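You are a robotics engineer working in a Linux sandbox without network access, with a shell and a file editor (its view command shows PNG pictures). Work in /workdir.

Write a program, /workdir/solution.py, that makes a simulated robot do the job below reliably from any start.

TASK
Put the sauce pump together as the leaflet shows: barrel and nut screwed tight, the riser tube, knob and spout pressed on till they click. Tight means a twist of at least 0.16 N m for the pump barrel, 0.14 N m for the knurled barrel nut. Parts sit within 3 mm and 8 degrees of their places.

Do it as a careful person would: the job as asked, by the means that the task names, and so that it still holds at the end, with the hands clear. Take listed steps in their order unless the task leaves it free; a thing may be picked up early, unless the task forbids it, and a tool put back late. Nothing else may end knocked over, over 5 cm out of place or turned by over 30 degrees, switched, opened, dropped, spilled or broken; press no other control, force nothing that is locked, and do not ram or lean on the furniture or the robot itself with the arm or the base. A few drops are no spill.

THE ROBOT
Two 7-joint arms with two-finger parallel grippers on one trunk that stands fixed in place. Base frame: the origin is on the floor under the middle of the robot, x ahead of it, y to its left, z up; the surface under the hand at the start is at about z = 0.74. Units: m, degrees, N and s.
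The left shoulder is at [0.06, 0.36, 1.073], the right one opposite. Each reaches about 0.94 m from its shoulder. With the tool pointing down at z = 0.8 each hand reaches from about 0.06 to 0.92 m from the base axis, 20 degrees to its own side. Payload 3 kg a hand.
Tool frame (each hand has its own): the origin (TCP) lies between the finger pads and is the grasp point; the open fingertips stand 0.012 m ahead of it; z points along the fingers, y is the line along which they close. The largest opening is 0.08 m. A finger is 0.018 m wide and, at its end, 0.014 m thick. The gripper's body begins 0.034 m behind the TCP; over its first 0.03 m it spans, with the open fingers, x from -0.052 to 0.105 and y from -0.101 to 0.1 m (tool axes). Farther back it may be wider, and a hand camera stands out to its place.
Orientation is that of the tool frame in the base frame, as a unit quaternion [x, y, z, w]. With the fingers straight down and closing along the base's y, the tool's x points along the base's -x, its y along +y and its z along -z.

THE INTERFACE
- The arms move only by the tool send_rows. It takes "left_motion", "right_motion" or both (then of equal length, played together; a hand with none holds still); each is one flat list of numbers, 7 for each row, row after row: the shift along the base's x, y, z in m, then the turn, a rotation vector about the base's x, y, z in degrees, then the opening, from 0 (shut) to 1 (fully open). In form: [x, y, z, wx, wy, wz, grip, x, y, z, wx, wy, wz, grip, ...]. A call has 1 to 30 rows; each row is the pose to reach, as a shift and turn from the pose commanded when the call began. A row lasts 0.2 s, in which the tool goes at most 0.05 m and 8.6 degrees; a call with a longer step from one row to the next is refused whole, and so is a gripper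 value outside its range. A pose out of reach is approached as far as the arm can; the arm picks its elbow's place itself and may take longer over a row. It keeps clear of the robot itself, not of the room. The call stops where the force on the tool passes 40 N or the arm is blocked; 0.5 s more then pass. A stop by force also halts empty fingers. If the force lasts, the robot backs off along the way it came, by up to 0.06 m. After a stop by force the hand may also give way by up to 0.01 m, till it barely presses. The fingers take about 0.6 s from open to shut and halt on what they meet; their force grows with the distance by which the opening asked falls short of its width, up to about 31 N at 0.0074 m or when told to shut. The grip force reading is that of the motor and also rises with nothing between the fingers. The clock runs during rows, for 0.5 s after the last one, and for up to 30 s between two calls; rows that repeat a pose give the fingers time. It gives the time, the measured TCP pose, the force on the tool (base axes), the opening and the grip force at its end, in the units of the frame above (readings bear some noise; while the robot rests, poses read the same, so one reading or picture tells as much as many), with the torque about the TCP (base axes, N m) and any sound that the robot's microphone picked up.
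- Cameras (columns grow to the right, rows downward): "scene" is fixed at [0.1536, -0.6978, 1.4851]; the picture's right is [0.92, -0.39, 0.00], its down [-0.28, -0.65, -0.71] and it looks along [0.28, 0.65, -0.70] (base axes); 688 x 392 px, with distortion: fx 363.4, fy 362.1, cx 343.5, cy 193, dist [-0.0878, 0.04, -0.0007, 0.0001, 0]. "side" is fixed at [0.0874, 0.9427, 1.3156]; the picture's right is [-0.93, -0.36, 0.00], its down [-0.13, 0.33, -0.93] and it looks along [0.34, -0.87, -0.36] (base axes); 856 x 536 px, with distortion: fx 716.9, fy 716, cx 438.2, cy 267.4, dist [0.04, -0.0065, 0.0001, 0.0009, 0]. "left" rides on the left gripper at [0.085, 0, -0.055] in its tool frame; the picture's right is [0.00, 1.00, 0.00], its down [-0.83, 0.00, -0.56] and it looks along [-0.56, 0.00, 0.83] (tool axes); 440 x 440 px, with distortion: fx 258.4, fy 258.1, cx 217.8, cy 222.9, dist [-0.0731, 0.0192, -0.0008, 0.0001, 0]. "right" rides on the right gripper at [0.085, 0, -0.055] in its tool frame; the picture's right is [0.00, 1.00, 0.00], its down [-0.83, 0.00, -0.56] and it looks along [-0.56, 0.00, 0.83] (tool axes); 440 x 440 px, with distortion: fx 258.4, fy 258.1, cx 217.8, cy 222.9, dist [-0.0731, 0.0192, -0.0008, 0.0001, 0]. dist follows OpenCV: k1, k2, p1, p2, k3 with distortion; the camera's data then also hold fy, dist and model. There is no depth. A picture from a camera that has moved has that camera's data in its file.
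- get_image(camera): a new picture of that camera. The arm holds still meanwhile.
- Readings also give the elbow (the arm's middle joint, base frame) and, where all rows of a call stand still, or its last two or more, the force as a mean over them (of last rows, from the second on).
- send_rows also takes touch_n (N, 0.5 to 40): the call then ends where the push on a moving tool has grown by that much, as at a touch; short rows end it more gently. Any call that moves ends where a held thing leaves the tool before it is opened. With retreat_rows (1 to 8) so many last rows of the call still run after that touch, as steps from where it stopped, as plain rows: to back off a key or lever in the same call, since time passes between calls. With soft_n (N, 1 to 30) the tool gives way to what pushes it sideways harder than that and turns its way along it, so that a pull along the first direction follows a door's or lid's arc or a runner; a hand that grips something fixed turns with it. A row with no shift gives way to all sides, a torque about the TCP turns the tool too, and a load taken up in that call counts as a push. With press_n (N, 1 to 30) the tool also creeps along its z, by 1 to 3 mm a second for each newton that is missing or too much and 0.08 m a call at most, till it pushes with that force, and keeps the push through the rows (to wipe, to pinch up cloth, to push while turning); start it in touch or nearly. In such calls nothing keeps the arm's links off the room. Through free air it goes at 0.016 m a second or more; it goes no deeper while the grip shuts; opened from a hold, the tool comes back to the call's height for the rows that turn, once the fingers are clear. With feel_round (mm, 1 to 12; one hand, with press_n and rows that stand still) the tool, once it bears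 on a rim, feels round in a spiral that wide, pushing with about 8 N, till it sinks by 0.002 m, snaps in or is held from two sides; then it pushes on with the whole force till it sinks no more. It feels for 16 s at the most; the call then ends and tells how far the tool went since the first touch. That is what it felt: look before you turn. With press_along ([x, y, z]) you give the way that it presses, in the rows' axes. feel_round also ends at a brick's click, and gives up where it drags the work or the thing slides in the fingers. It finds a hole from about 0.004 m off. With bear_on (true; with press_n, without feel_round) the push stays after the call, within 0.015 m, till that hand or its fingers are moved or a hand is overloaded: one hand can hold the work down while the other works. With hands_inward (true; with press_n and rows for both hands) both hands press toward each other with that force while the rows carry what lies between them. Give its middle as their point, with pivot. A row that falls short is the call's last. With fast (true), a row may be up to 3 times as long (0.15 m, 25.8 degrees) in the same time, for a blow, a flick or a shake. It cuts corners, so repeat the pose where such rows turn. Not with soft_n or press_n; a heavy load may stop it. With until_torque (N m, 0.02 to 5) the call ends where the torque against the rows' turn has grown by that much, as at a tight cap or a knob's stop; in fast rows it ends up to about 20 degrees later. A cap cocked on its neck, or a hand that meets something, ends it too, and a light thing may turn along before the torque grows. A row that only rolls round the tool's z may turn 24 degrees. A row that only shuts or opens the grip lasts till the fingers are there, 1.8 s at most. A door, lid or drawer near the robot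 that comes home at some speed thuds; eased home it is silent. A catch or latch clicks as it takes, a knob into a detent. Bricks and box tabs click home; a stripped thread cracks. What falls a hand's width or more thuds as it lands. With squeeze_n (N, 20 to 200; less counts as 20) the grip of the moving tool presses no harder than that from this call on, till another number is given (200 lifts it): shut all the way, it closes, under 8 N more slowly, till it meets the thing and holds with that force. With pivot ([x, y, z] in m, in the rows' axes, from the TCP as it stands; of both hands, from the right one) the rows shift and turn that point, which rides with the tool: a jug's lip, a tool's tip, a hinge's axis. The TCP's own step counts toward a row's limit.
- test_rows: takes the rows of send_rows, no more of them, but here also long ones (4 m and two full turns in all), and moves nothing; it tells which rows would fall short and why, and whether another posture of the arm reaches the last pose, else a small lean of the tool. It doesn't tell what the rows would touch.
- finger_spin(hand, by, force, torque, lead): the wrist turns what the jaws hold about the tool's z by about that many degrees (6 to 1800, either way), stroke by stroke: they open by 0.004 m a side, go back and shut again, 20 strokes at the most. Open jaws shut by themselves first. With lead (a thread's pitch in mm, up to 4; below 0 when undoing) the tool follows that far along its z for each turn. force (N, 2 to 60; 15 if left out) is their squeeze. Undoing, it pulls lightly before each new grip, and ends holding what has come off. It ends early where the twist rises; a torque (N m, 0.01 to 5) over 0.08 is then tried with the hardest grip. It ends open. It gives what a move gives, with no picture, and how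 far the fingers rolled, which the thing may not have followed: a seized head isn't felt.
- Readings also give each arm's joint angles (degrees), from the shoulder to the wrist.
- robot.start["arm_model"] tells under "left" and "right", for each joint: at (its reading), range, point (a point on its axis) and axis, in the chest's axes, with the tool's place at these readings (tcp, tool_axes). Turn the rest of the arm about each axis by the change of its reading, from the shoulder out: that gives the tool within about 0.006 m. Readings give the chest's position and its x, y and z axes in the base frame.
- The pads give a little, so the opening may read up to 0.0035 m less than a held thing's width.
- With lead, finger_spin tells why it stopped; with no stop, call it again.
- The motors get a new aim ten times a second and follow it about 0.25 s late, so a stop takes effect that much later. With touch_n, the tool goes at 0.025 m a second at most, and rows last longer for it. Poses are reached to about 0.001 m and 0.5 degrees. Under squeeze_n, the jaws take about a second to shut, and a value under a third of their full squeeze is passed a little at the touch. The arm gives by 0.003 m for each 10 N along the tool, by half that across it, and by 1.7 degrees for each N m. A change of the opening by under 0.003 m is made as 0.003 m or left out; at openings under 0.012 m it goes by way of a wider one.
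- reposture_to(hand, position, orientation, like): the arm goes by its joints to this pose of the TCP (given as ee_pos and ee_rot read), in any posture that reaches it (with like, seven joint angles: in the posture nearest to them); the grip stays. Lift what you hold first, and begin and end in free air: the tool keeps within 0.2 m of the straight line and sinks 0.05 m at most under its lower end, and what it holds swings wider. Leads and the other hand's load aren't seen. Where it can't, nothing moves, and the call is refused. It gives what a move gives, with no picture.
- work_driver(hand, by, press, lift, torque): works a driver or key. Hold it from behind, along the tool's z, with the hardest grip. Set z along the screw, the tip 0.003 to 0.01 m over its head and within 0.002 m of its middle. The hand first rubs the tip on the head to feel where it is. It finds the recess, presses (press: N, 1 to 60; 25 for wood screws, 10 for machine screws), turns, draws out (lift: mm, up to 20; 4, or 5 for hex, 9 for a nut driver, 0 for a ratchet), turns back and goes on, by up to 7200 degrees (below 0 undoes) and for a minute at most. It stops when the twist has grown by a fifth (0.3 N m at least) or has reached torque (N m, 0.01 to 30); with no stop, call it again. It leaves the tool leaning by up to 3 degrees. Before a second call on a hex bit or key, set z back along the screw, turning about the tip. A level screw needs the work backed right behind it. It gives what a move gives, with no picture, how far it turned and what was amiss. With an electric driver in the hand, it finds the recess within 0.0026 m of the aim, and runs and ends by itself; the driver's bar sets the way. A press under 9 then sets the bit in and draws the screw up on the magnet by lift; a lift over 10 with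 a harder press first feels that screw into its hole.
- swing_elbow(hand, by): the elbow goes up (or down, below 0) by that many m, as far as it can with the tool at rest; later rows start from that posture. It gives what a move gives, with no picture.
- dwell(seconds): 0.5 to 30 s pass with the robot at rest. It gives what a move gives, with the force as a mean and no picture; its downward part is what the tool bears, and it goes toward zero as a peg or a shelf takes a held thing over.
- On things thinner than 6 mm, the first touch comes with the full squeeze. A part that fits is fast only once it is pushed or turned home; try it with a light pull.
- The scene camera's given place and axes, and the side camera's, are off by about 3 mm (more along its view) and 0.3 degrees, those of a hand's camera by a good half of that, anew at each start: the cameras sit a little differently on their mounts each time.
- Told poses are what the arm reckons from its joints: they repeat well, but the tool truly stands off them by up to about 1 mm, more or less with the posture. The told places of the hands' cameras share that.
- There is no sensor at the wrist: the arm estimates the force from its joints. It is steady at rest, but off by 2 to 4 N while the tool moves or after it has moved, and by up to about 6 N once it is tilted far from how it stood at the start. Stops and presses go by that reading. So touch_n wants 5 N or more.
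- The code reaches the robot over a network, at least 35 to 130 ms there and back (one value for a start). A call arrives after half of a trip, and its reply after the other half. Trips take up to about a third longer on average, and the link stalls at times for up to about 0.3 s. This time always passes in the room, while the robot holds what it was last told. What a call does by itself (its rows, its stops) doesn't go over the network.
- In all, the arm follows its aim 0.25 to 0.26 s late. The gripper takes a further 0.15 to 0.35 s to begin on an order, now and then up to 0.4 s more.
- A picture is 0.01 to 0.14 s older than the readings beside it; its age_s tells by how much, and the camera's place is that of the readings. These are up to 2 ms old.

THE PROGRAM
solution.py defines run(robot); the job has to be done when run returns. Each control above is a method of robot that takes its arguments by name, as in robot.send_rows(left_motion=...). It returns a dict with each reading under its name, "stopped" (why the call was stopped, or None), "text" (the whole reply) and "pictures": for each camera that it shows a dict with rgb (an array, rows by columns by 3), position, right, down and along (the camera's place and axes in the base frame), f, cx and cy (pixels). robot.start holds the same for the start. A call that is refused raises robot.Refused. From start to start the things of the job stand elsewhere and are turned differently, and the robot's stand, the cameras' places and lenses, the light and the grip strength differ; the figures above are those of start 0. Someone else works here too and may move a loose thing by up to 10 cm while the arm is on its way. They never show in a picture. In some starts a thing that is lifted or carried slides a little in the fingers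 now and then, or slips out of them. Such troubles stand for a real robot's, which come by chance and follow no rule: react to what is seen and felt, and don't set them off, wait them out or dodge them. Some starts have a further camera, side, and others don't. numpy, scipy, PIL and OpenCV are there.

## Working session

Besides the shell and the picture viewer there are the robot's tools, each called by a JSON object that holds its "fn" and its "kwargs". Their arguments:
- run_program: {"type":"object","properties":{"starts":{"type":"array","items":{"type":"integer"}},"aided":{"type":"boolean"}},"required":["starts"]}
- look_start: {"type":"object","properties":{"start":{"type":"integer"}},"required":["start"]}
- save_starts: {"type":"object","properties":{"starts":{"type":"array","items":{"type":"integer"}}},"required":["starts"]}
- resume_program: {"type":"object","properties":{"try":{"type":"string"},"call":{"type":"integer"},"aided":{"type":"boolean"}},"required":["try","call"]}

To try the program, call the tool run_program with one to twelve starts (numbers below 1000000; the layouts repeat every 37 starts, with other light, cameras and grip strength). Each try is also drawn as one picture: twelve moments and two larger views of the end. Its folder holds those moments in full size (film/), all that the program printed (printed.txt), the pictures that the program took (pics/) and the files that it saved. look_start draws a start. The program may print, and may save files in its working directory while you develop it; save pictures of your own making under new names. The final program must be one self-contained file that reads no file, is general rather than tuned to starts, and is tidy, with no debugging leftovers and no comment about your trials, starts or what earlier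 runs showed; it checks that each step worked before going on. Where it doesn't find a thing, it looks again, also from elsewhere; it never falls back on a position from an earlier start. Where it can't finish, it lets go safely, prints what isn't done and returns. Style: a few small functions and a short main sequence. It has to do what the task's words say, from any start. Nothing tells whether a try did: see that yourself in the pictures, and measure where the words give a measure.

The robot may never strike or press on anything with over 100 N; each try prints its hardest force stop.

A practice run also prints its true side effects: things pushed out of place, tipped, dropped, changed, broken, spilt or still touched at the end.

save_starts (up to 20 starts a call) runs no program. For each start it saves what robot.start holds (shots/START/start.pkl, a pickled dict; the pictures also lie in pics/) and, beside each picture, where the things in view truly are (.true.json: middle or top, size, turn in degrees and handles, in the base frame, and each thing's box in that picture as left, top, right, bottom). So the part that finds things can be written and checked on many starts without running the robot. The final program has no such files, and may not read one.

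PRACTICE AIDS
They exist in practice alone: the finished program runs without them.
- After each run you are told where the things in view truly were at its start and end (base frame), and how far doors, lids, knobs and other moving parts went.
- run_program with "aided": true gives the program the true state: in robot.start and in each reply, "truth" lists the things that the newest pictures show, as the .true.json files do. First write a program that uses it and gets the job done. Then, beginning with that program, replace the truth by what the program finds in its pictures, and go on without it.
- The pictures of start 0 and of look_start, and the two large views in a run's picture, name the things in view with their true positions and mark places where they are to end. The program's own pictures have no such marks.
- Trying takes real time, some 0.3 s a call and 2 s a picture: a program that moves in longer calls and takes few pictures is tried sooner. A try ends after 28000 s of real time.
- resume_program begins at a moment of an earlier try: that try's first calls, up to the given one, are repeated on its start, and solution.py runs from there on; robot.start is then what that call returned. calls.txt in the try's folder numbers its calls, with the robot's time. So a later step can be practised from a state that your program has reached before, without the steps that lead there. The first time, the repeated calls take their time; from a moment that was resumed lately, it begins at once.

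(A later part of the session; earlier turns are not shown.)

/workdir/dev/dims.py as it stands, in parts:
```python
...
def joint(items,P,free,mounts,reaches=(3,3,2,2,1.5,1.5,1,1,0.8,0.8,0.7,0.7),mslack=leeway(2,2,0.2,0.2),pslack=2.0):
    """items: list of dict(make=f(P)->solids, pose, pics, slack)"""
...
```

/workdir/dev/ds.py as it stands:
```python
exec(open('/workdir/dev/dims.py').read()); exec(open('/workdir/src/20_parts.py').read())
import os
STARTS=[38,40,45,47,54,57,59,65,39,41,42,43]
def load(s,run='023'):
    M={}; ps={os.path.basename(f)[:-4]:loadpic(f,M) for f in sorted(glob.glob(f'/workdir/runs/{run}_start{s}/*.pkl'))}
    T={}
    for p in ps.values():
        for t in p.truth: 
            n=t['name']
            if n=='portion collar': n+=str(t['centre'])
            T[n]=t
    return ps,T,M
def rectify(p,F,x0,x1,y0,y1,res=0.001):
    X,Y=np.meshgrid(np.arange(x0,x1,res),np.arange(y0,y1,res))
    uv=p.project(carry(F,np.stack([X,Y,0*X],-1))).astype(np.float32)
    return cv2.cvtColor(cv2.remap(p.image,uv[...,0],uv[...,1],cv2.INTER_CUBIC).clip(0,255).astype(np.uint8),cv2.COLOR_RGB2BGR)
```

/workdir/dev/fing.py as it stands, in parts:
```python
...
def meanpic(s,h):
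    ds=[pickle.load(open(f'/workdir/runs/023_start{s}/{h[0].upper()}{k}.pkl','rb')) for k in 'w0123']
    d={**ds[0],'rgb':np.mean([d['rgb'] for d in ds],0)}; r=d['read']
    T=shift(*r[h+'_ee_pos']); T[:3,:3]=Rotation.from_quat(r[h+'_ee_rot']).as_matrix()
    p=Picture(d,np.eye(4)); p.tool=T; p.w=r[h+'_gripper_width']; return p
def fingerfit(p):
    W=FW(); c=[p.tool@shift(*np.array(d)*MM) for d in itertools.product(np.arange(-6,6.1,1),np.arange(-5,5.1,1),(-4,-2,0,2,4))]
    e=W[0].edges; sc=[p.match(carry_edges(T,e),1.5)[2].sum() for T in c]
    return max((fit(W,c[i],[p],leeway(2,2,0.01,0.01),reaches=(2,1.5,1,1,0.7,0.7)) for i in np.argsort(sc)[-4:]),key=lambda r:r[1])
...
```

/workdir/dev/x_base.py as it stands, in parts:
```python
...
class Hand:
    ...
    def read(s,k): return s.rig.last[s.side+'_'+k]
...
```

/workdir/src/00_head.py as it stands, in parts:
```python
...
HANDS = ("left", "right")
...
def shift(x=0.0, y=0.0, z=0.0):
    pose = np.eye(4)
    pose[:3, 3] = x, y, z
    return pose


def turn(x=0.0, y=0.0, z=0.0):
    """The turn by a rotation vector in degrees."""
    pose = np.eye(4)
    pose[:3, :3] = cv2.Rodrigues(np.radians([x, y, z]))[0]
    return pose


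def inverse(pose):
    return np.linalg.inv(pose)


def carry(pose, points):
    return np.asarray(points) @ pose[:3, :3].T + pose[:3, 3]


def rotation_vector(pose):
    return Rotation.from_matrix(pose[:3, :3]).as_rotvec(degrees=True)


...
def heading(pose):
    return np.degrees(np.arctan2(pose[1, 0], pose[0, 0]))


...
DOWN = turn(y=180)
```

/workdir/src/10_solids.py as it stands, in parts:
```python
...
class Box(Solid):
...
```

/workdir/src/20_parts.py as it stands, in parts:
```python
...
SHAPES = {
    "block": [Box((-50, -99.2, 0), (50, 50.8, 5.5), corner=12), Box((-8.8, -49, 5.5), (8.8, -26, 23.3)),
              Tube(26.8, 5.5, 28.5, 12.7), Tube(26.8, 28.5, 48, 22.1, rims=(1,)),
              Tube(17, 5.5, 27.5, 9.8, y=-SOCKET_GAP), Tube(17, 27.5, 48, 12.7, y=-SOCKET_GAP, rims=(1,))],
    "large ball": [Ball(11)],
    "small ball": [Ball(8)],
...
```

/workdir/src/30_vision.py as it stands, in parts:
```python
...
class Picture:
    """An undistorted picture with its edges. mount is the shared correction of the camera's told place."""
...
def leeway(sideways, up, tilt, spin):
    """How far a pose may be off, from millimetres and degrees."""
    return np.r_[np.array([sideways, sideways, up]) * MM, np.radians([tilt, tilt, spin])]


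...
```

View /tmp/a.png

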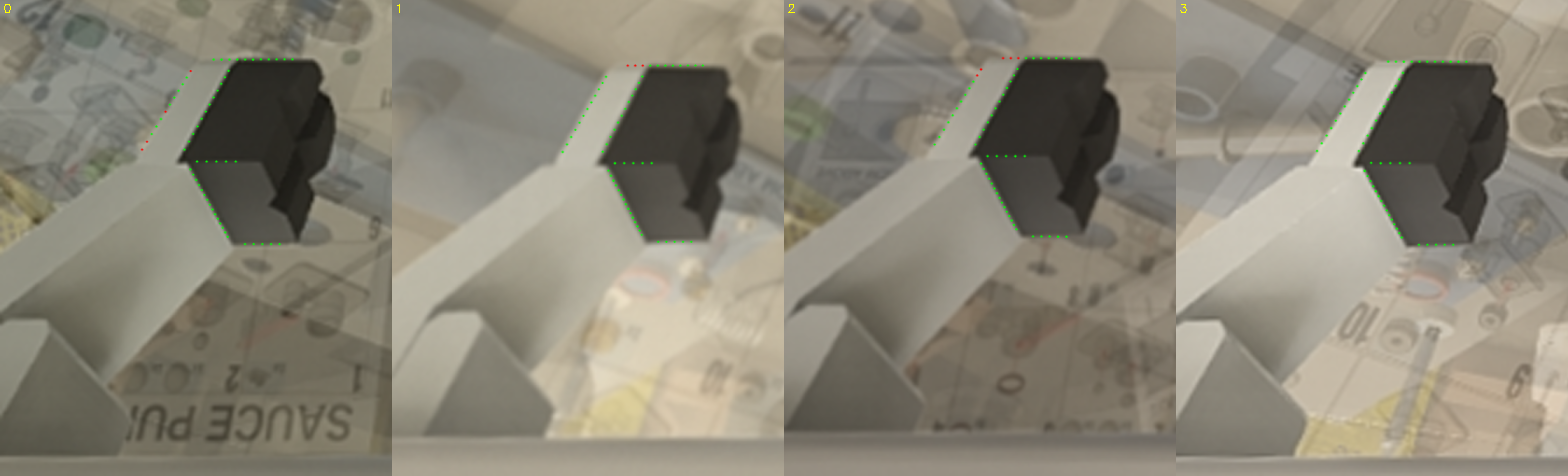

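```bash
cd /workdir; cat > /tmp/c2.py <<'EOF'
__name__='x'; exec(open('/workdir/dev/fing.py').read())
off=pickle.load(open('/tmp/fing.pkl','rb'))
def tp(t,dy=0,z=None): return shift(*t['centre'][:2],t['foot_top_z'][0] if z is None else z)@turn(z=t['yaw']+90)@shift(y=dy)
P=dict(hx=155,hy=110,top=13); res=[]
for s in STARTS:
    ps,T,M=load(s)
    for h in HANDS:
        pics=[p for k,p in ps.items() if p.hand==h]; m=pics[0].mount
        R=(inverse(pics[0].told)@pics[0].tools[h])[:3,:3]; m[:3,3]=-R@off[s,h]
        flat=leeway(3,0.3,0.05,2)
        items=[dict(make=lambda P:[Box((-P['hx'],-P['hy'],0),(P['hx'],P['hy'],P['top']),spacing=4)],pose=tp(T['barrel board' if h=='left' else 'lid board']),pics=pics,slack=flat),
               dict(make=lambda P:SHAPES['block'],pose=tp(T['valve block'],0.0242),pics=pics,slack=flat)]
        if h=='left': items+=[dict(make=lambda P:SHAPES['barrel'],pose=tp(T['pump barrel']),pics=pics,slack=flat),dict(make=lambda P:SHAPES['seal'],pose=tp(T['barrel seal']),pics=pics,slack=leeway(3,0.5,0.05,2))]
        else: items+=[dict(make=lambda P:SHAPES['lid'],pose=tp(T['pump lid'],0.0292),pics=pics,slack=flat),dict(make=lambda P:SHAPES['nut'],pose=tp(T['knurled barrel nut']),pics=pics,slack=flat)]
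        p0=[i['pose'].copy() for i in items]
        joint(items,P,list(P),{h:m},reaches=(3,2,1.5,1,1,0.7,0.7),mslack=leeway(2,2,0.2,0.2))
        p=meanpic(s,h); p.mount=m; Tf,a=fingerfit(p); r=(inverse(p.tool)@Tf)[:3,3]*1000; res.append(r)
        print(s,h,'finger after',r.round(2),'obj-truth',[np.round((i['pose']-q)[:3,3]*1000,1).tolist() for i,q in zip(items,p0)])
res=np.array(res); print(res[::2].mean(0),res[1::2].mean(0),res.std(0))
EOF
time python /tmp/c2.py | tail -40
```

```text
hx=154.92(0.13) hy=109.91(0.09) top=12.10(0.30)
right [-0.32 -1.4  -1.81] [-0.    0.05 -0.05]
57 right finger after [ 0.75 -2.19 -1.  ] obj-truth [[0.2, -2.3, 0.4], [-0.2, -2.0, -0.4], [0.2, -2.4, 0.2], [0.3, -2.3, -0.2]]
hx=154.74(0.10) hy=109.88(0.08) top=11.59(0.35)
left [ 0.78  1.44 -2.91] [-0.1   0.17 -0.08]
59 left finger after [-0.4   0.44 -0.86] obj-truth [[0.8, 0.4, 0.2], [0.2, 0.4, -0.3], [0.9, 0.2, 0.1], [0.9, 0.2, 0.2]]
hx=154.55(0.12) hy=110.04(0.10) top=12.20(0.35)
right [ 0.57 -0.05  0.98] [-0.13  0.04  0.15]
59 right finger after [ 0.7  -2.11 -1.33] obj-truth [[0.7, -2.4, -0.1], [0.7, -1.8, 0.0], [0.3, -2.7, 0.2], [0.5, -2.4, -0.2]]
hx=154.76(0.10) hy=109.79(0.08) top=10.92(0.30)
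left [-0.41  2.1   1.56] [0.09 0.04 0.07]
65 left finger after [ 0.95 -1.05 -1.25] obj-truth [[-1.1, -1.6, 0.4], [-1.5, -1.4, -0.5], [-0.8, -1.6, 0.0], [-0.7, -1.1, 0.0]]
hx=154.24(0.14) hy=109.60(0.09) top=12.82(0.36)
right [-0.51 -0.97 -1.2 ] [-0.18  0.43  0.2 ]
65 right finger after [ 1.62  0.5  -0.47] obj-truth [[-1.6, 1.4, 0.1], [-1.6, 1.3, 0.3], [-0.7, 1.5, -0.5], [-1.3, 1.3, 0.2]]
hx=154.87(0.12) hy=109.98(0.08) top=11.33(0.39)
left [-1.72  0.79 -0.07] [-0.24  0.34 -0.02]
39 left finger after [ 0.78  0.27 -0.94] obj-truth [[-0.5, 0.9, 0.0], [-0.1, 0.3, -0.3], [0.1, 1.0, 0.2], [0.3, 1.0, 0.1]]
hx=154.11(0.14) hy=110.36(0.10) top=12.04(0.37)
right [-1.29 -0.86 -0.38] [-0.01  0.25  0.3 ]
39 right finger after [-0.49  0.67 -2.11] obj-truth [[1.3, 0.6, 0.0], [3.4, 1.1, -0.3], [1.6, 0.2, 0.6], [2.8, -0.0, -0.3]]
hx=155.15(0.10) hy=110.16(0.10) top=11.81(0.38)
left [-0.33  1.1  -0.97] [ 0.   -0.13  0.13]
41 left finger after [ 0.37 -0.36 -1.19] obj-truth [[0.2, -0.0, 0.1], [-0.3, -0.9, -0.4], [0.5, -0.1, 0.2], [0.2, 0.1, 0.2]]
hx=154.54(0.14) hy=109.79(0.10) top=12.23(0.37)
right [-1.27 -0.69 -0.13] [0.   0.08 0.17]
41 right finger after [ 1.71 -0.72 -0.93] obj-truth [[-0.9, -1.0, 0.2], [-0.5, -0.6, 0.1], [-0.3, -1.1, -0.3], [-0.7, -0.8, 0.0]]
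hx=154.75(0.09) hy=110.00(0.08) top=11.90(0.29)
left [-1.01 -0.81 -3.36] [-0.07  0.22 -0.21]
42 left finger after [ 1.33  0.55 -1.25] obj-truth [[-0.9, 0.2, 0.2], [-1.5, -0.2, -0.5], [-1.0, -0.1, 0.2], [-1.1, 0.2, 0.2]]
hx=154.91(0.13) hy=110.09(0.09) top=11.86(0.32)
right [ 2.26 -2.1  -0.82] [-0.09  0.03 -0.18]
42 right finger after [-0.07  2.93 -0.35] obj-truth [[2.2, 2.0, -0.1], [3.0, 2.7, -0.1], [1.2, 1.1, 0.6], [2.5, 1.9, -0.4]]
hx=154.80(0.09) hy=109.96(0.08) top=11.17(0.33)
left [-0.74 -0.04 -0.11] [-0.12 -0.12  0.16]
43 left finger after [ 0.32 -0.25 -0.14] obj-truth [[0.7, 0.2, 0.3], [1.1, -0.3, -0.7], [0.7, -0.2, 0.4], [1.0, -0.1, 0.1]]
hx=154.19(0.13) hy=109.72(0.09) top=12.19(0.34)
right [ 1.48 -0.35 -0.31] [-0.11  0.14  0.32]
43 right finger after [ 1.56 -0.04 -0.7 ] obj-truth [[-1.4, 0.4, 0.0], [0.5, -0.1, 0.3], [-0.9, 0.1, -0.2], [-1.2, 0.1, -0.1]]
[ 0.47977838  0.16550641 -0.74171244] [ 0.55415869 -0.15913954 -0.87066376] [0.79809482 1.07737094 0.49158602]
real	0m40.255s
user	0m49.171s
sys	0m0.695s
```

```bash
cd /workdir; cat > /tmp/c3.py <<'EOF'
exec(open('/workdir/dev/ds.py').read())
for s in (57,42):
    ps,T,M=load(s)
    for k,p in ps.items():
        rel=inverse(p.tools[p.hand])@p.told; d=rel[:3,3]-[0.085,0,-0.055]
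        print(s,k,p.hand,p.tools[p.hand][:3,3].round(3),round(heading(p.tools[p.hand]@DOWN)),'tool',(d*1000).round(1),'world',(p.tools[p.hand][:3,:3]@d*1000).round(1),rotation_vector(rel@inverse(turn(y=-34.24)@turn(z=90))).round(2))
EOF
python /tmp/c3.py
```

```text
57 L0 left [0.607 0.172 0.99 ] 45 tool [-0.6 -0.3  1.1] world [ 0.6  0.2 -1.1] [0.06 0.02 0.14]
57 L1 left [0.607 0.258 0.99 ] -45 tool [-0.4  0.6  0.8] world [ 0.7  0.2 -0.8] [ 0.12  0.07 -0.08]
57 L2 left [0.692 0.257 0.99 ] -135 tool [ 0.9 -0.   0.6] world [ 0.7  0.7 -0.6] [-0.03 -0.12 -0.02]
57 L3 left [0.703 0.19  0.99 ] 155 tool [ 0.6 -1.1  0.4] world [ 1.   0.7 -0.4] [-0.13  0.12 -0.12]
57 Lw left [0.42 0.2  1.12] 0 tool [-0.8  0.3  0.9] world [ 0.8  0.3 -0.9] [ 0.09  0.1  -0.01]
57 R0 right [ 0.612 -0.184  0.991] -45 tool [-1.2 -1.3 -0.3] world [-0.  -1.8  0.3] [ 0.14  0.02 -0.02]
57 R1 right [ 0.612 -0.267  0.99 ] 45 tool [ 1.4 -1.2 -0.6] world [-0.2 -1.8  0.6] [-0.    0.19  0.09]
57 R2 right [ 0.698 -0.268  0.99 ] 135 tool [ 1.4  1.6 -0.3] world [-0.1 -2.1  0.3] [-0.05  0.    0.05]
57 R3 right [ 0.71 -0.2   0.99] -155 tool [-1.   1.9 -0.8] world [-0.1 -2.1  0.8] [0.01 0.01 0.09]
57 Rw right [ 0.42 -0.3   1.12] 0 tool [-0.1 -1.9 -0.4] world [ 0.1 -1.9  0.4] [ 0.08  0.03 -0.03]
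57 plunger0 left [0.622 0.2   0.921] -90 tool [0.  1.2 0.7] world [ 1.2  0.  -0.7] [ 0.02 -0.05 -0.04]
57 plunger1 left [0.623 0.2   0.922] 0 tool [-0.9  0.4  0.3] world [ 0.9  0.4 -0.3] [0.11 0.13 0.06]
57 spout0 right [ 0.602 -0.395  0.9  ] 90 tool [ 2.3 -0.3 -0.5] world [ 0.3 -2.3  0.5] [-0.08  0.12  0.08]
57 spout1 right [ 0.602 -0.395  0.9  ] 0 tool [ 0.1 -2.  -0.6] world [-0.1 -2.   0.6] [ 0.13  0.09 -0.18]
57 spring0 left [0.51  0.376 0.901] -90 tool [-0.1  1.5  1.2] world [ 1.5 -0.1 -1.2] [ 0.05 -0.04 -0.02]
57 spring1 left [0.511 0.376 0.9  ] 0 tool [-0.7  0.1  0.5] world [ 0.7  0.1 -0.5] [ 0.09  0.05 -0.1 ]
57 tube0 left [0.832 0.151 0.921] -90 tool [-0.   0.8  0.5] world [ 0.8 -0.  -0.5] [ 0.07 -0.05 -0.05]
57 tube1 left [0.832 0.151 0.92 ] 0 tool [-0.9  0.2  0.5] world [ 0.9  0.2 -0.5] [0.18 0.15 0.04]
42 L0 left [0.613 0.122 0.99 ] 45 tool [0.9 1.  1.8] world [-1.3  0.  -1.8] [-0.08 -0.17  0.06]
42 L1 left [0.613 0.207 0.99 ] -45 tool [ 1.2 -0.1  1. ] world [-0.9  0.8 -1. ] [0.02 0.14 0.02]
42 L2 left [0.697 0.208 0.99 ] -135 tool [-0.3 -1.1  0.8] world [-0.9  0.6 -0.8] [ 0.07 -0.03 -0.07]
42 L3 left [0.709 0.139 0.99 ] 155 tool [-1.  -0.6  0.9] world [-0.6  1.  -0.9] [ 0.01 -0.03 -0.  ]
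42 Lw left [0.42 0.2  1.12] 0 tool [0.6 0.2 0.7] world [-0.6  0.2 -0.7] [-0.01  0.06 -0.03]
42 R0 right [ 0.612 -0.232  0.99 ] -45 tool [ 0.3  2.2 -0.4] world [1.3 1.7 0.4] [-0.06  0.01 -0.15]
42 R1 right [ 0.613 -0.317  0.991] 45 tool [-2.  -0.1 -0.6] world [1.5 1.4 0.6] [-0.07  0.01  0.09]
42 R2 right [ 0.698 -0.317  0.99 ] 135 tool [-0.  -2.1 -0.6] world [1.5 1.5 0.5] [-0.02 -0.08 -0.03]
42 R3 right [ 0.709 -0.25   0.99 ] -155 tool [ 2.3 -1.6 -0.8] world [1.4 2.4 0.8] [ 0.06  0.02 -0.12]
42 Rw right [ 0.42 -0.3   1.12] 0 tool [-1.4  1.9 -0.7] world [1.4 1.9 0.7] [-0.05  0.08 -0.05]
42 plunger0 left [0.494 0.311 0.909] -90 tool [ 0.9 -0.4  1.9] world [-0.4  0.9 -1.9] [0.07 0.04 0.02]
42 plunger1 left [0.494 0.311 0.909] 0 tool [1.  0.9 0.8] world [-1.   0.9 -0.8] [0.01 0.08 0.12]
42 spout0 right [ 0.632 -0.413  0.9  ] 90 tool [-2.3 -1.2 -0.9] world [1.2 2.3 0.9] [-0.01  0.03  0.05]
42 spout1 right [ 0.632 -0.413  0.9  ] 0 tool [-1.1  1.3 -0.7] world [1.1 1.3 0.7] [-0.01  0.03 -0.06]
42 spring0 left [0.464 0.149 0.9  ] -90 tool [ 1.  -0.8  1. ] world [-0.8  1.  -1. ] [0.09 0.05 0.08]
42 spring1 left [0.464 0.149 0.9  ] 0 tool [1.2 0.6 0.5] world [-1.2  0.6 -0.5] [0.02 0.1  0.1 ]
42 tube0 left [0.784 0.117 0.92 ] -90 tool [ 0.4 -0.7  0.7] world [-0.7  0.4 -0.7] [0.02 0.08 0.11]
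42 tube1 left [0.784 0.117 0.92 ] 0 tool [1.1 0.2 0.3] world [-1.1  0.2 -0.3] [-0.07  0.07  0.09]
```

```bash
cd /workdir; python - <<'EOF'
import re
s=open('dev/ds.py').read()
s=s.replace("    T={}\n","""    for h in HANDS:
        own=[p for p in ps.values() if p.hand==h]
        d=np.mean([p.told[:3,3]-carry(p.tools[h],[0.085,0,-0.055]) for p in own],0)
        for p in own: p.told[:3,3]-=d
    T={}
""")
open('dev/ds.py','w').write(s)
s=open('dev/fing.py').read()
s=s.replace("    p=Picture(d,np.eye(4)); p.tool=T;","    p=Picture(d,np.eye(4)); T=p.told@inverse(shift(0.085,0,-0.055)@turn(y=-34.24)@turn(z=90)); p.tool=T;")
open('dev/fing.py','w').write(s)
EOF
python dev/fing.py; python /tmp/c2.py | grep -v -e ^hx -e ^left -e ^right
```

```text
38 left 0.0799 0.8 [ 2.79 -0.03 -0.75] [ 85.   0. -55.]
38 right 0.0799 0.76 [-1.36  0.49  1.87] [ 85.   0. -55.]
40 left 0.0801 0.78 [ 0.3  -1.13  1.5 ] [ 85.   0. -55.]
40 right 0.0801 0.84 [ 1.88 -0.68 -0.42] [ 85.   0. -55.]
45 left 0.08 0.74 [ 0.23 -1.35 -2.4 ] [ 85.   0. -55.]
45 right 0.08 0.83 [ 0.37  0.26 -0.82] [ 85.   0. -55.]
47 left 0.08 0.77 [-0.43  0.09 -0.53] [ 85.   0. -55.]
47 right 0.08 0.74 [-0.21  0.68 -1.27] [ 85.   0. -55.]
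54 left 0.0801 0.72 [1.03 0.27 0.29] [ 85.   0. -55.]
54 right 0.0801 0.81 [-0.45 -0.5  -0.33] [ 85.  -0. -55.]
57 left 0.08 0.79 [-0.08 -0.24 -0.98] [ 85.   0. -55.]
57 right 0.08 0.82 [-1.37 -0.06  0.07] [ 85.   0. -55.]
59 left 0.0799 0.76 [ 0.13 -1.07  1.85] [ 85.   0. -55.]
59 right 0.0799 0.8 [ 1.34 -0.16 -1.72] [ 85.   0. -55.]
65 left 0.08 0.69 [ 2.74  0.34 -1.95] [ 85.   0. -55.]
65 right 0.08 0.77 [-1.24 -0.75  0.83] [ 85.   0. -55.]
39 left 0.0799 0.69 [ 1.09  0.9  -0.54] [ 85.  -0. -55.]
39 right 0.0799 0.76 [ 0.32  1.26 -1.79] [ 85.  -0. -55.]
41 left 0.0801 0.82 [ 1.16  0.68 -0.69] [ 85.   0. -55.]
41 right 0.0801 0.8 [-0.08  1.11 -0.87] [ 85.   0. -55.]
42 left 0.08 0.8 [-1.83  0.64  0.39] [ 85.   0. -55.]
42 right 0.08 0.85 [-0.86 -1.55 -0.15] [ 85.   0. -55.]
43 left 0.0801 0.77 [ 0.44  1.21 -0.51] [ 85.  -0. -55.]
43 right 0.0801 0.69 [ 0.03 -1.13  0.1 ] [ 85.  -0. -55.]
38 left finger after [ 0.43  0.21 -0.17] obj-truth [[0.4, -0.3, 0.1], [0.1, -0.2, -0.2], [0.2, -0.6, 0.1], [0.5, -0.3, -0.0]]
38 right finger after [ 0.89 -0.01 -0.53] obj-truth [[0.2, -0.6, 0.2], [2.6, -0.2, 0.0], [0.3, -1.1, -0.0], [0.7, -0.6, -0.2]]
40 left finger after [ 0.22 -0.06 -0.24] obj-truth [[0.4, -0.5, 0.3], [0.6, -0.1, -0.3], [0.3, -0.4, 0.0], [0.4, -0.5, -0.0]]
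40 right finger after [ 0.82 -0.36 -1.13] obj-truth [[-0.6, -0.2, 0.2], [-0.7, 0.1, -0.2], [-0.7, -0.1, -0.0], [-0.7, -0.5, -0.0]]
45 left finger after [ 0.5  -0.09 -0.67] obj-truth [[0.0, 0.1, 0.3], [-0.4, -0.6, -0.5], [-0.0, -0.1, 0.2], [0.2, -0.1, 0.1]]
45 right finger after [ 0.75 -0.73 -0.38] obj-truth [[-0.5, 0.5, 0.3], [-0.7, 0.2, 0.0], [-0.1, 0.6, -0.2], [-0.0, 0.5, -0.1]]
47 left finger after [ 0.58  0.07 -1.07] obj-truth [[-0.3, -0.1, 0.1], [-0.6, -0.2, -0.3], [-0.3, -0.5, 0.1], [-0.2, -0.1, 0.2]]
47 right finger after [ 0.46  0.23 -0.26] obj-truth [[0.4, -0.1, 0.2], [1.3, 0.9, 0.1], [-0.2, 0.0, -0.1], [0.3, 0.8, -0.2]]
54 left finger after [0.37 0.04 0.01] obj-truth [[0.7, -0.2, 0.1], [1.1, 0.1, -0.4], [0.1, -0.3, 0.3], [1.3, -0.3, -0.1]]
54 right finger after [ 0.7   0.15 -0.21] obj-truth [[1.2, 0.3, 0.2], [1.5, 0.3, -0.1], [1.3, 0.2, 0.3], [1.0, 0.1, -0.3]]
57 left finger after [ 0.82 -0.22 -0.49] obj-truth [[-0.1, -0.6, 0.1], [-0.6, -0.9, 0.0], [0.2, -0.1, -0.1], [0.5, -0.2, -0.1]]
57 right finger after [ 0.78 -0.3  -0.97] obj-truth [[0.2, -0.4, 0.4], [-0.1, -0.2, -0.3], [0.3, -0.4, 0.1], [0.4, -0.4, -0.2]]
59 left finger after [ 0.46  0.11 -0.73] obj-truth [[-0.1, 0.2, 0.2], [-0.7, 0.0, -0.4], [-0.1, -0.0, 0.1], [-0.0, -0.0, 0.3]]
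59 right finger after [ 0.7   0.28 -1.19] obj-truth [[0.5, -0.2, 0.0], [0.4, 0.2, 0.1], [0.1, -0.4, 0.1], [0.4, -0.3, -0.2]]
65 left finger after [ 0.29 -0.03 -0.99] obj-truth [[-0.6, -0.9, 0.4], [-1.0, -0.6, -0.4], [-0.2, -0.9, -0.0], [-0.3, -0.5, -0.0]]
65 right finger after [ 0.72 -0.19 -0.67] obj-truth [[-0.3, 0.0, 0.2], [-0.9, 0.5, 0.0], [-0.2, 0.2, -0.2], [-0.2, -0.1, -0.1]]
39 left finger after [ 0.29 -0.11 -0.82] obj-truth [[-0.1, 0.2, 0.0], [0.3, -0.4, -0.3], [0.4, 0.3, 0.2], [0.6, 0.3, 0.1]]
39 right finger after [ 0.98  0.28 -2.  ] obj-truth [[0.7, -0.0, 0.1], [1.9, 0.4, -0.1], [0.5, -0.4, 0.2], [1.3, -0.7, -0.2]]
41 left finger after [ 0.82 -0.04 -1.58] obj-truth [[-0.4, 0.5, 0.1], [-0.9, -0.4, -0.4], [-0.0, 0.4, 0.2], [-0.4, 0.6, 0.2]]
41 right finger after [ 0.7  -0.13 -1.  ] obj-truth [[0.3, -0.3, 0.2], [0.7, 0.1, 0.0], [0.3, -0.4, -0.1], [0.5, -0.1, -0.1]]
42 left finger after [ 0.67  0.23 -1.1 ] obj-truth [[-0.0, -0.4, 0.2], [-0.6, -0.8, -0.5], [-0.1, -0.7, 0.2], [-0.2, -0.4, 0.2]]
42 right finger after [ 0.82  1.09 -0.73] obj-truth [[0.8, 0.3, -0.0], [1.3, 0.8, 0.1], [0.7, -0.3, 0.1], [1.0, 0.1, -0.2]]
43 left finger after [ 0.43  0.13 -0.08] obj-truth [[0.3, 0.6, 0.3], [0.7, 0.1, -0.7], [0.3, 0.2, 0.4], [0.6, 0.3, 0.1]]
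43 right finger after [ 0.48  0.33 -0.3 ] obj-truth [[-0.4, 1.1, 0.1], [1.5, 0.4, 0.4], [0.2, 0.8, -0.3], [0.0, 0.8, -0.2]]
[ 0.49070651  0.02129261 -0.66073631] [ 0.73129556  0.05331899 -0.78166254] [0.20733603 0.32448306 0.48266421]
```

```bash
cd /workdir && ls -R src dev | head -80 && cat src/00_head.py src/10_solids.py
```

```text
dev:
base0.py
d1.py
d2.py
d3.py
dims.py
ds.py
fing.py
mk.sh
pc.py
pk.py
rect.py
shapes0.py
sheet.py
truth.py
x1.py
x10.py
x11.py
x12.py
x13.py
x14.py
x15.py
x2.py
x3.py
x4.py
x5.py
x6.py
x7.py
x8.py
x9.py
x_base.py

src:
00_head.py
10_solids.py
20_parts.py
30_vision.py
"""Assembles the sauce pump in the order of its leaflet.

Every part has a solid model. The hand cameras find a part by fitting the model's
edges to their pictures; the same models serve to choose grasps that touch nothing else.
Poses are 4 x 4 matrices in the base frame, in metres.
"""
import itertools

import cv2
import numpy as np
from scipy.spatial import cKDTree
from scipy.spatial.transform import Rotation

MM = 0.001
TABLE_Z = 0.74
BOARD_Z = TABLE_Z + 13 * MM
HANDS = ("left", "right")


class Trouble(Exception):
    """A step could not be done."""


# ---------------------------------------------------------------- poses

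def shift(x=0.0, y=0.0, z=0.0):
    pose = np.eye(4)
    pose[:3, 3] = x, y, z
    return pose


def turn(x=0.0, y=0.0, z=0.0):
    """The turn by a rotation vector in degrees."""
    pose = np.eye(4)
    pose[:3, :3] = cv2.Rodrigues(np.radians([x, y, z]))[0]
    return pose


def inverse(pose):
    return np.linalg.inv(pose)


def carry(pose, points):
    return np.asarray(points) @ pose[:3, :3].T + pose[:3, 3]


def rotation_vector(pose):
    return Rotation.from_matrix(pose[:3, :3]).as_rotvec(degrees=True)


def unit(v):
    return v / (np.linalg.norm(v, axis=-1, keepdims=True) + 1e-12)


def angle(a, b):
    return np.degrees(np.arccos(np.clip(unit(np.asarray(a, float)) @ unit(np.asarray(b, float)), -1, 1)))


def swing(a, b):
    """The shortest turn that takes direction a to direction b."""
    axis = np.cross(a, b)
    if np.linalg.norm(axis) < 1e-9:
        axis = np.cross(a, [0.6, 0.8, 0.01])
    return turn(*unit(axis) * angle(a, b))


def about(point, motion):
    """The motion, taken about the point instead of the origin."""
    return shift(*point) @ motion @ shift(*-np.asarray(point))


def heading(pose):
    return np.degrees(np.arctan2(pose[1, 0], pose[0, 0]))


UP = np.array([0.0, 0.0, 1.0])
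DOWN = turn(y=180)


# ---------------------------------------------------------------- solids

def circle(radius, z, centre=(0, 0), spacing=2 * MM):
    """Points and tangents of a level circle."""
    a = np.linspace(0, 2 * np.pi, max(10, int(2 * np.pi * radius / spacing)), endpoint=False)
    c, s = np.cos(a), np.sin(a)
    return np.c_[centre[0] + radius * c, centre[1] + radius * s, z + 0 * a, -s, c, 0 * a]


def segment(a, b, spacing=2 * MM):
    """Points and tangents of a straight edge."""
    a, b = np.asarray(a, float), np.asarray(b, float)
    count = max(1, int(np.linalg.norm(b - a) / spacing))
    share = (np.arange(count)[:, None] + 0.5) / count
    return np.c_[a + share * (b - a), np.tile(unit(b - a), (count, 1))]


def carry_edges(pose, edges):
    return np.c_[carry(pose, edges[:, :3]), edges[:, 3:] @ pose[:3, :3].T]


def within_planes(start, way, low, high):
    """The stretch of each ray that lies between two planes."""
    way = np.where(abs(way) < 1e-9, 1e-9, way)
    a, b = (low - start) / way, (high - start) / way
    return np.minimum(a, b), np.maximum(a, b)


def within_cylinder(start, way, radius):
    """The stretch of each ray that lies in an upright, endless cylinder."""
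    a = (way ** 2).sum(1) + 1e-12
    middle = -(start * way).sum(1) / a
    half = np.sqrt(np.maximum(middle ** 2 - ((start ** 2).sum(1) - radius ** 2) / a, 0))
    return middle - half, middle + half


class Solid:
    """A box or cylinder with upright holes, in its own frame. Subclasses take millimetres."""
    frame, holes, radius = np.eye(4), (), None

    def hides(self, start, way, reach):
        """Which rays pass through the material."""
        inset = 0.25 * MM
        near, far = within_planes(start, way, self.low + inset, self.high - inset)
        near, far = np.maximum(near.max(1), 0), np.minimum(far.min(1), reach)
        if self.radius:
            enter, leave = within_cylinder(start[:, :2], way[:, :2], self.radius - inset)
            near, far = np.maximum(near, enter), np.minimum(far, leave)
        length = far - near
        for x, y, r in self.holes:
            enter, leave = within_cylinder(start[:, :2] - (x, y), way[:, :2], r + inset)
            length = length - np.maximum(np.minimum(far, leave) - np.maximum(near, enter), 0)
        return length > 1e-5

    def distance(self, points):
        """Distance from the surface, below zero inside; holes count as filled."""
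        gap = np.maximum(self.low - points, points - self.high)
        if self.radius:
            gap = np.stack([np.hypot(points[..., 0], points[..., 1]) - self.radius, gap[..., 2]], -1)
        return np.linalg.norm(np.maximum(gap, 0), axis=-1) + np.minimum(gap.max(-1), 0)

    def outline(self, eye):
        return self.edges


class Box(Solid):
    def __init__(self, low, high, holes=(), corner=0, spacing=2, drawn=True):
        self.low, self.high, self.holes = np.array(low) * MM, np.array(high) * MM, np.array(holes) * MM
        edges = [np.zeros((0, 6))]
        for axis, i, j in itertools.product(range(2 if corner else 3), range(2), range(2)) if drawn else ():
            a = np.where(np.roll([0, i, j], axis), self.high, self.low)
            b = np.where(np.roll([1, i, j], axis), self.high, self.low)
            edges.append(segment(a + np.eye(3)[axis] * corner * MM, b - np.eye(3)[axis] * corner * MM, spacing * MM))
        edges += [circle(r, z, (x, y)) for x, y, r in self.holes for z in (self.low[2], self.high[2])]
        self.edges = np.vstack(edges)


class Tube(Solid):
    """A cylinder or cone from z0 to z1; rims tells which of its ends show as edges."""

    def __init__(self, radius, z0, z1, bore=0, top=None, y=0, rims=(0, 1)):
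        self.radii, self.ends = np.array([radius, top or radius]) * MM, np.array([z0, z1]) * MM
        self.radius, self.frame = self.radii.min(), shift(y=y * MM)
        self.low, self.high = np.r_[-self.radii.max(), -self.radii.max(), z0 * MM], np.r_[self.radii.max(), self.radii.max(), z1 * MM]
        self.holes = [(0, 0, bore * MM)] if bore else ()
        self.edges = np.vstack([np.zeros((0, 6))] + [circle(r, self.ends[i]) for i in rims for r in (self.radii[i], bore * MM) if r])

    def outline(self, eye):
        (r0, r1), (z0, z1) = self.radii, self.ends
        ratio = (r0 + (r1 - r0) * (eye[2] - z0) / (z1 - z0)) / (np.hypot(eye[0], eye[1]) + 1e-9)
        if abs(ratio) >= 1:
            return self.edges
        sides = np.arctan2(eye[1], eye[0]) + np.arccos(ratio) * np.array([1, -1])
        return np.vstack([self.edges] + [segment((r0 * np.cos(a), r0 * np.sin(a), z0), (r1 * np.cos(a), r1 * np.sin(a), z1))
                                         for a in sides])


def pipe(a, b, radius, rims=()):
    """A rod between two points."""
    a, b = np.array(a, float), np.array(b, float)
    tube = Tube(radius, 0, np.linalg.norm(b - a), rims=rims)
    tube.frame = shift(*a * MM) @ swing(UP, b - a)
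    return tube


class Ball(Tube):
    def __init__(self, radius):
        super().__init__(radius, 0, 2 * radius)

    def hides(self, start, way, reach):
        offset = start - UP * self.radius
        nearest = np.clip(-(offset * way).sum(1), 0, reach)
        return np.linalg.norm(offset + nearest[:, None] * way, axis=1) < self.radius - 0.25 * MM

    def outline(self, eye):
        offset = eye - UP * self.radius
        ratio = self.radius / np.linalg.norm(offset)
        rim = circle(self.radius * np.sqrt(1 - ratio ** 2), self.radius * ratio, spacing=MM)
        return carry_edges(shift(z=self.radius) @ swing(UP, offset), rim)


class Coil(Tube):
    def __init__(self, radius, wire, height, turns):
        super().__init__(radius, 0, height)
        self.wire, middle = wire * MM, (radius - wire) * MM
        a = np.linspace(0, 2 * np.pi * turns, int(30 * turns))
        self.path = np.c_[middle * np.cos(a), middle * np.sin(a), np.linspace(wire, height - wire, len(a)) * MM]
        self.tangents = unit(np.gradient(self.path, axis=0))

    def hides(self, start, way, reach):
        return np.zeros(len(start), bool)

    def outline(self, eye):
        aside = self.wire * unit(np.cross(self.tangents, eye - self.path))
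        return np.vstack([np.c_[self.path + aside, self.tangents], np.c_[self.path - aside, self.tangents]])


def hidden(points, eye, bodies):
    """Which points the bodies, as (solids, pose) pairs, hide from the eye."""
    reach = np.linalg.norm(eye - points, axis=1)
    way, covered = (eye - points) / reach[:, None], np.zeros(len(points), bool)
    for solids, pose in bodies:
        for solid in solids:
            back = inverse(pose @ solid.frame)
            covered |= solid.hides(carry(back, points), way @ back[:3, :3].T, reach)
    return covered


def visible_edges(solids, pose, eye, others=()):
    """Points and tangents of the edges that the eye sees, in the base frame."""
    frames = [pose @ solid.frame for solid in solids]
    edges = np.vstack([carry_edges(frame, solid.outline(carry(inverse(frame), eye))) for solid, frame in zip(solids, frames)])
    return edges[~hidden(edges[:, :3], eye, [(solids, pose), *others])]
```

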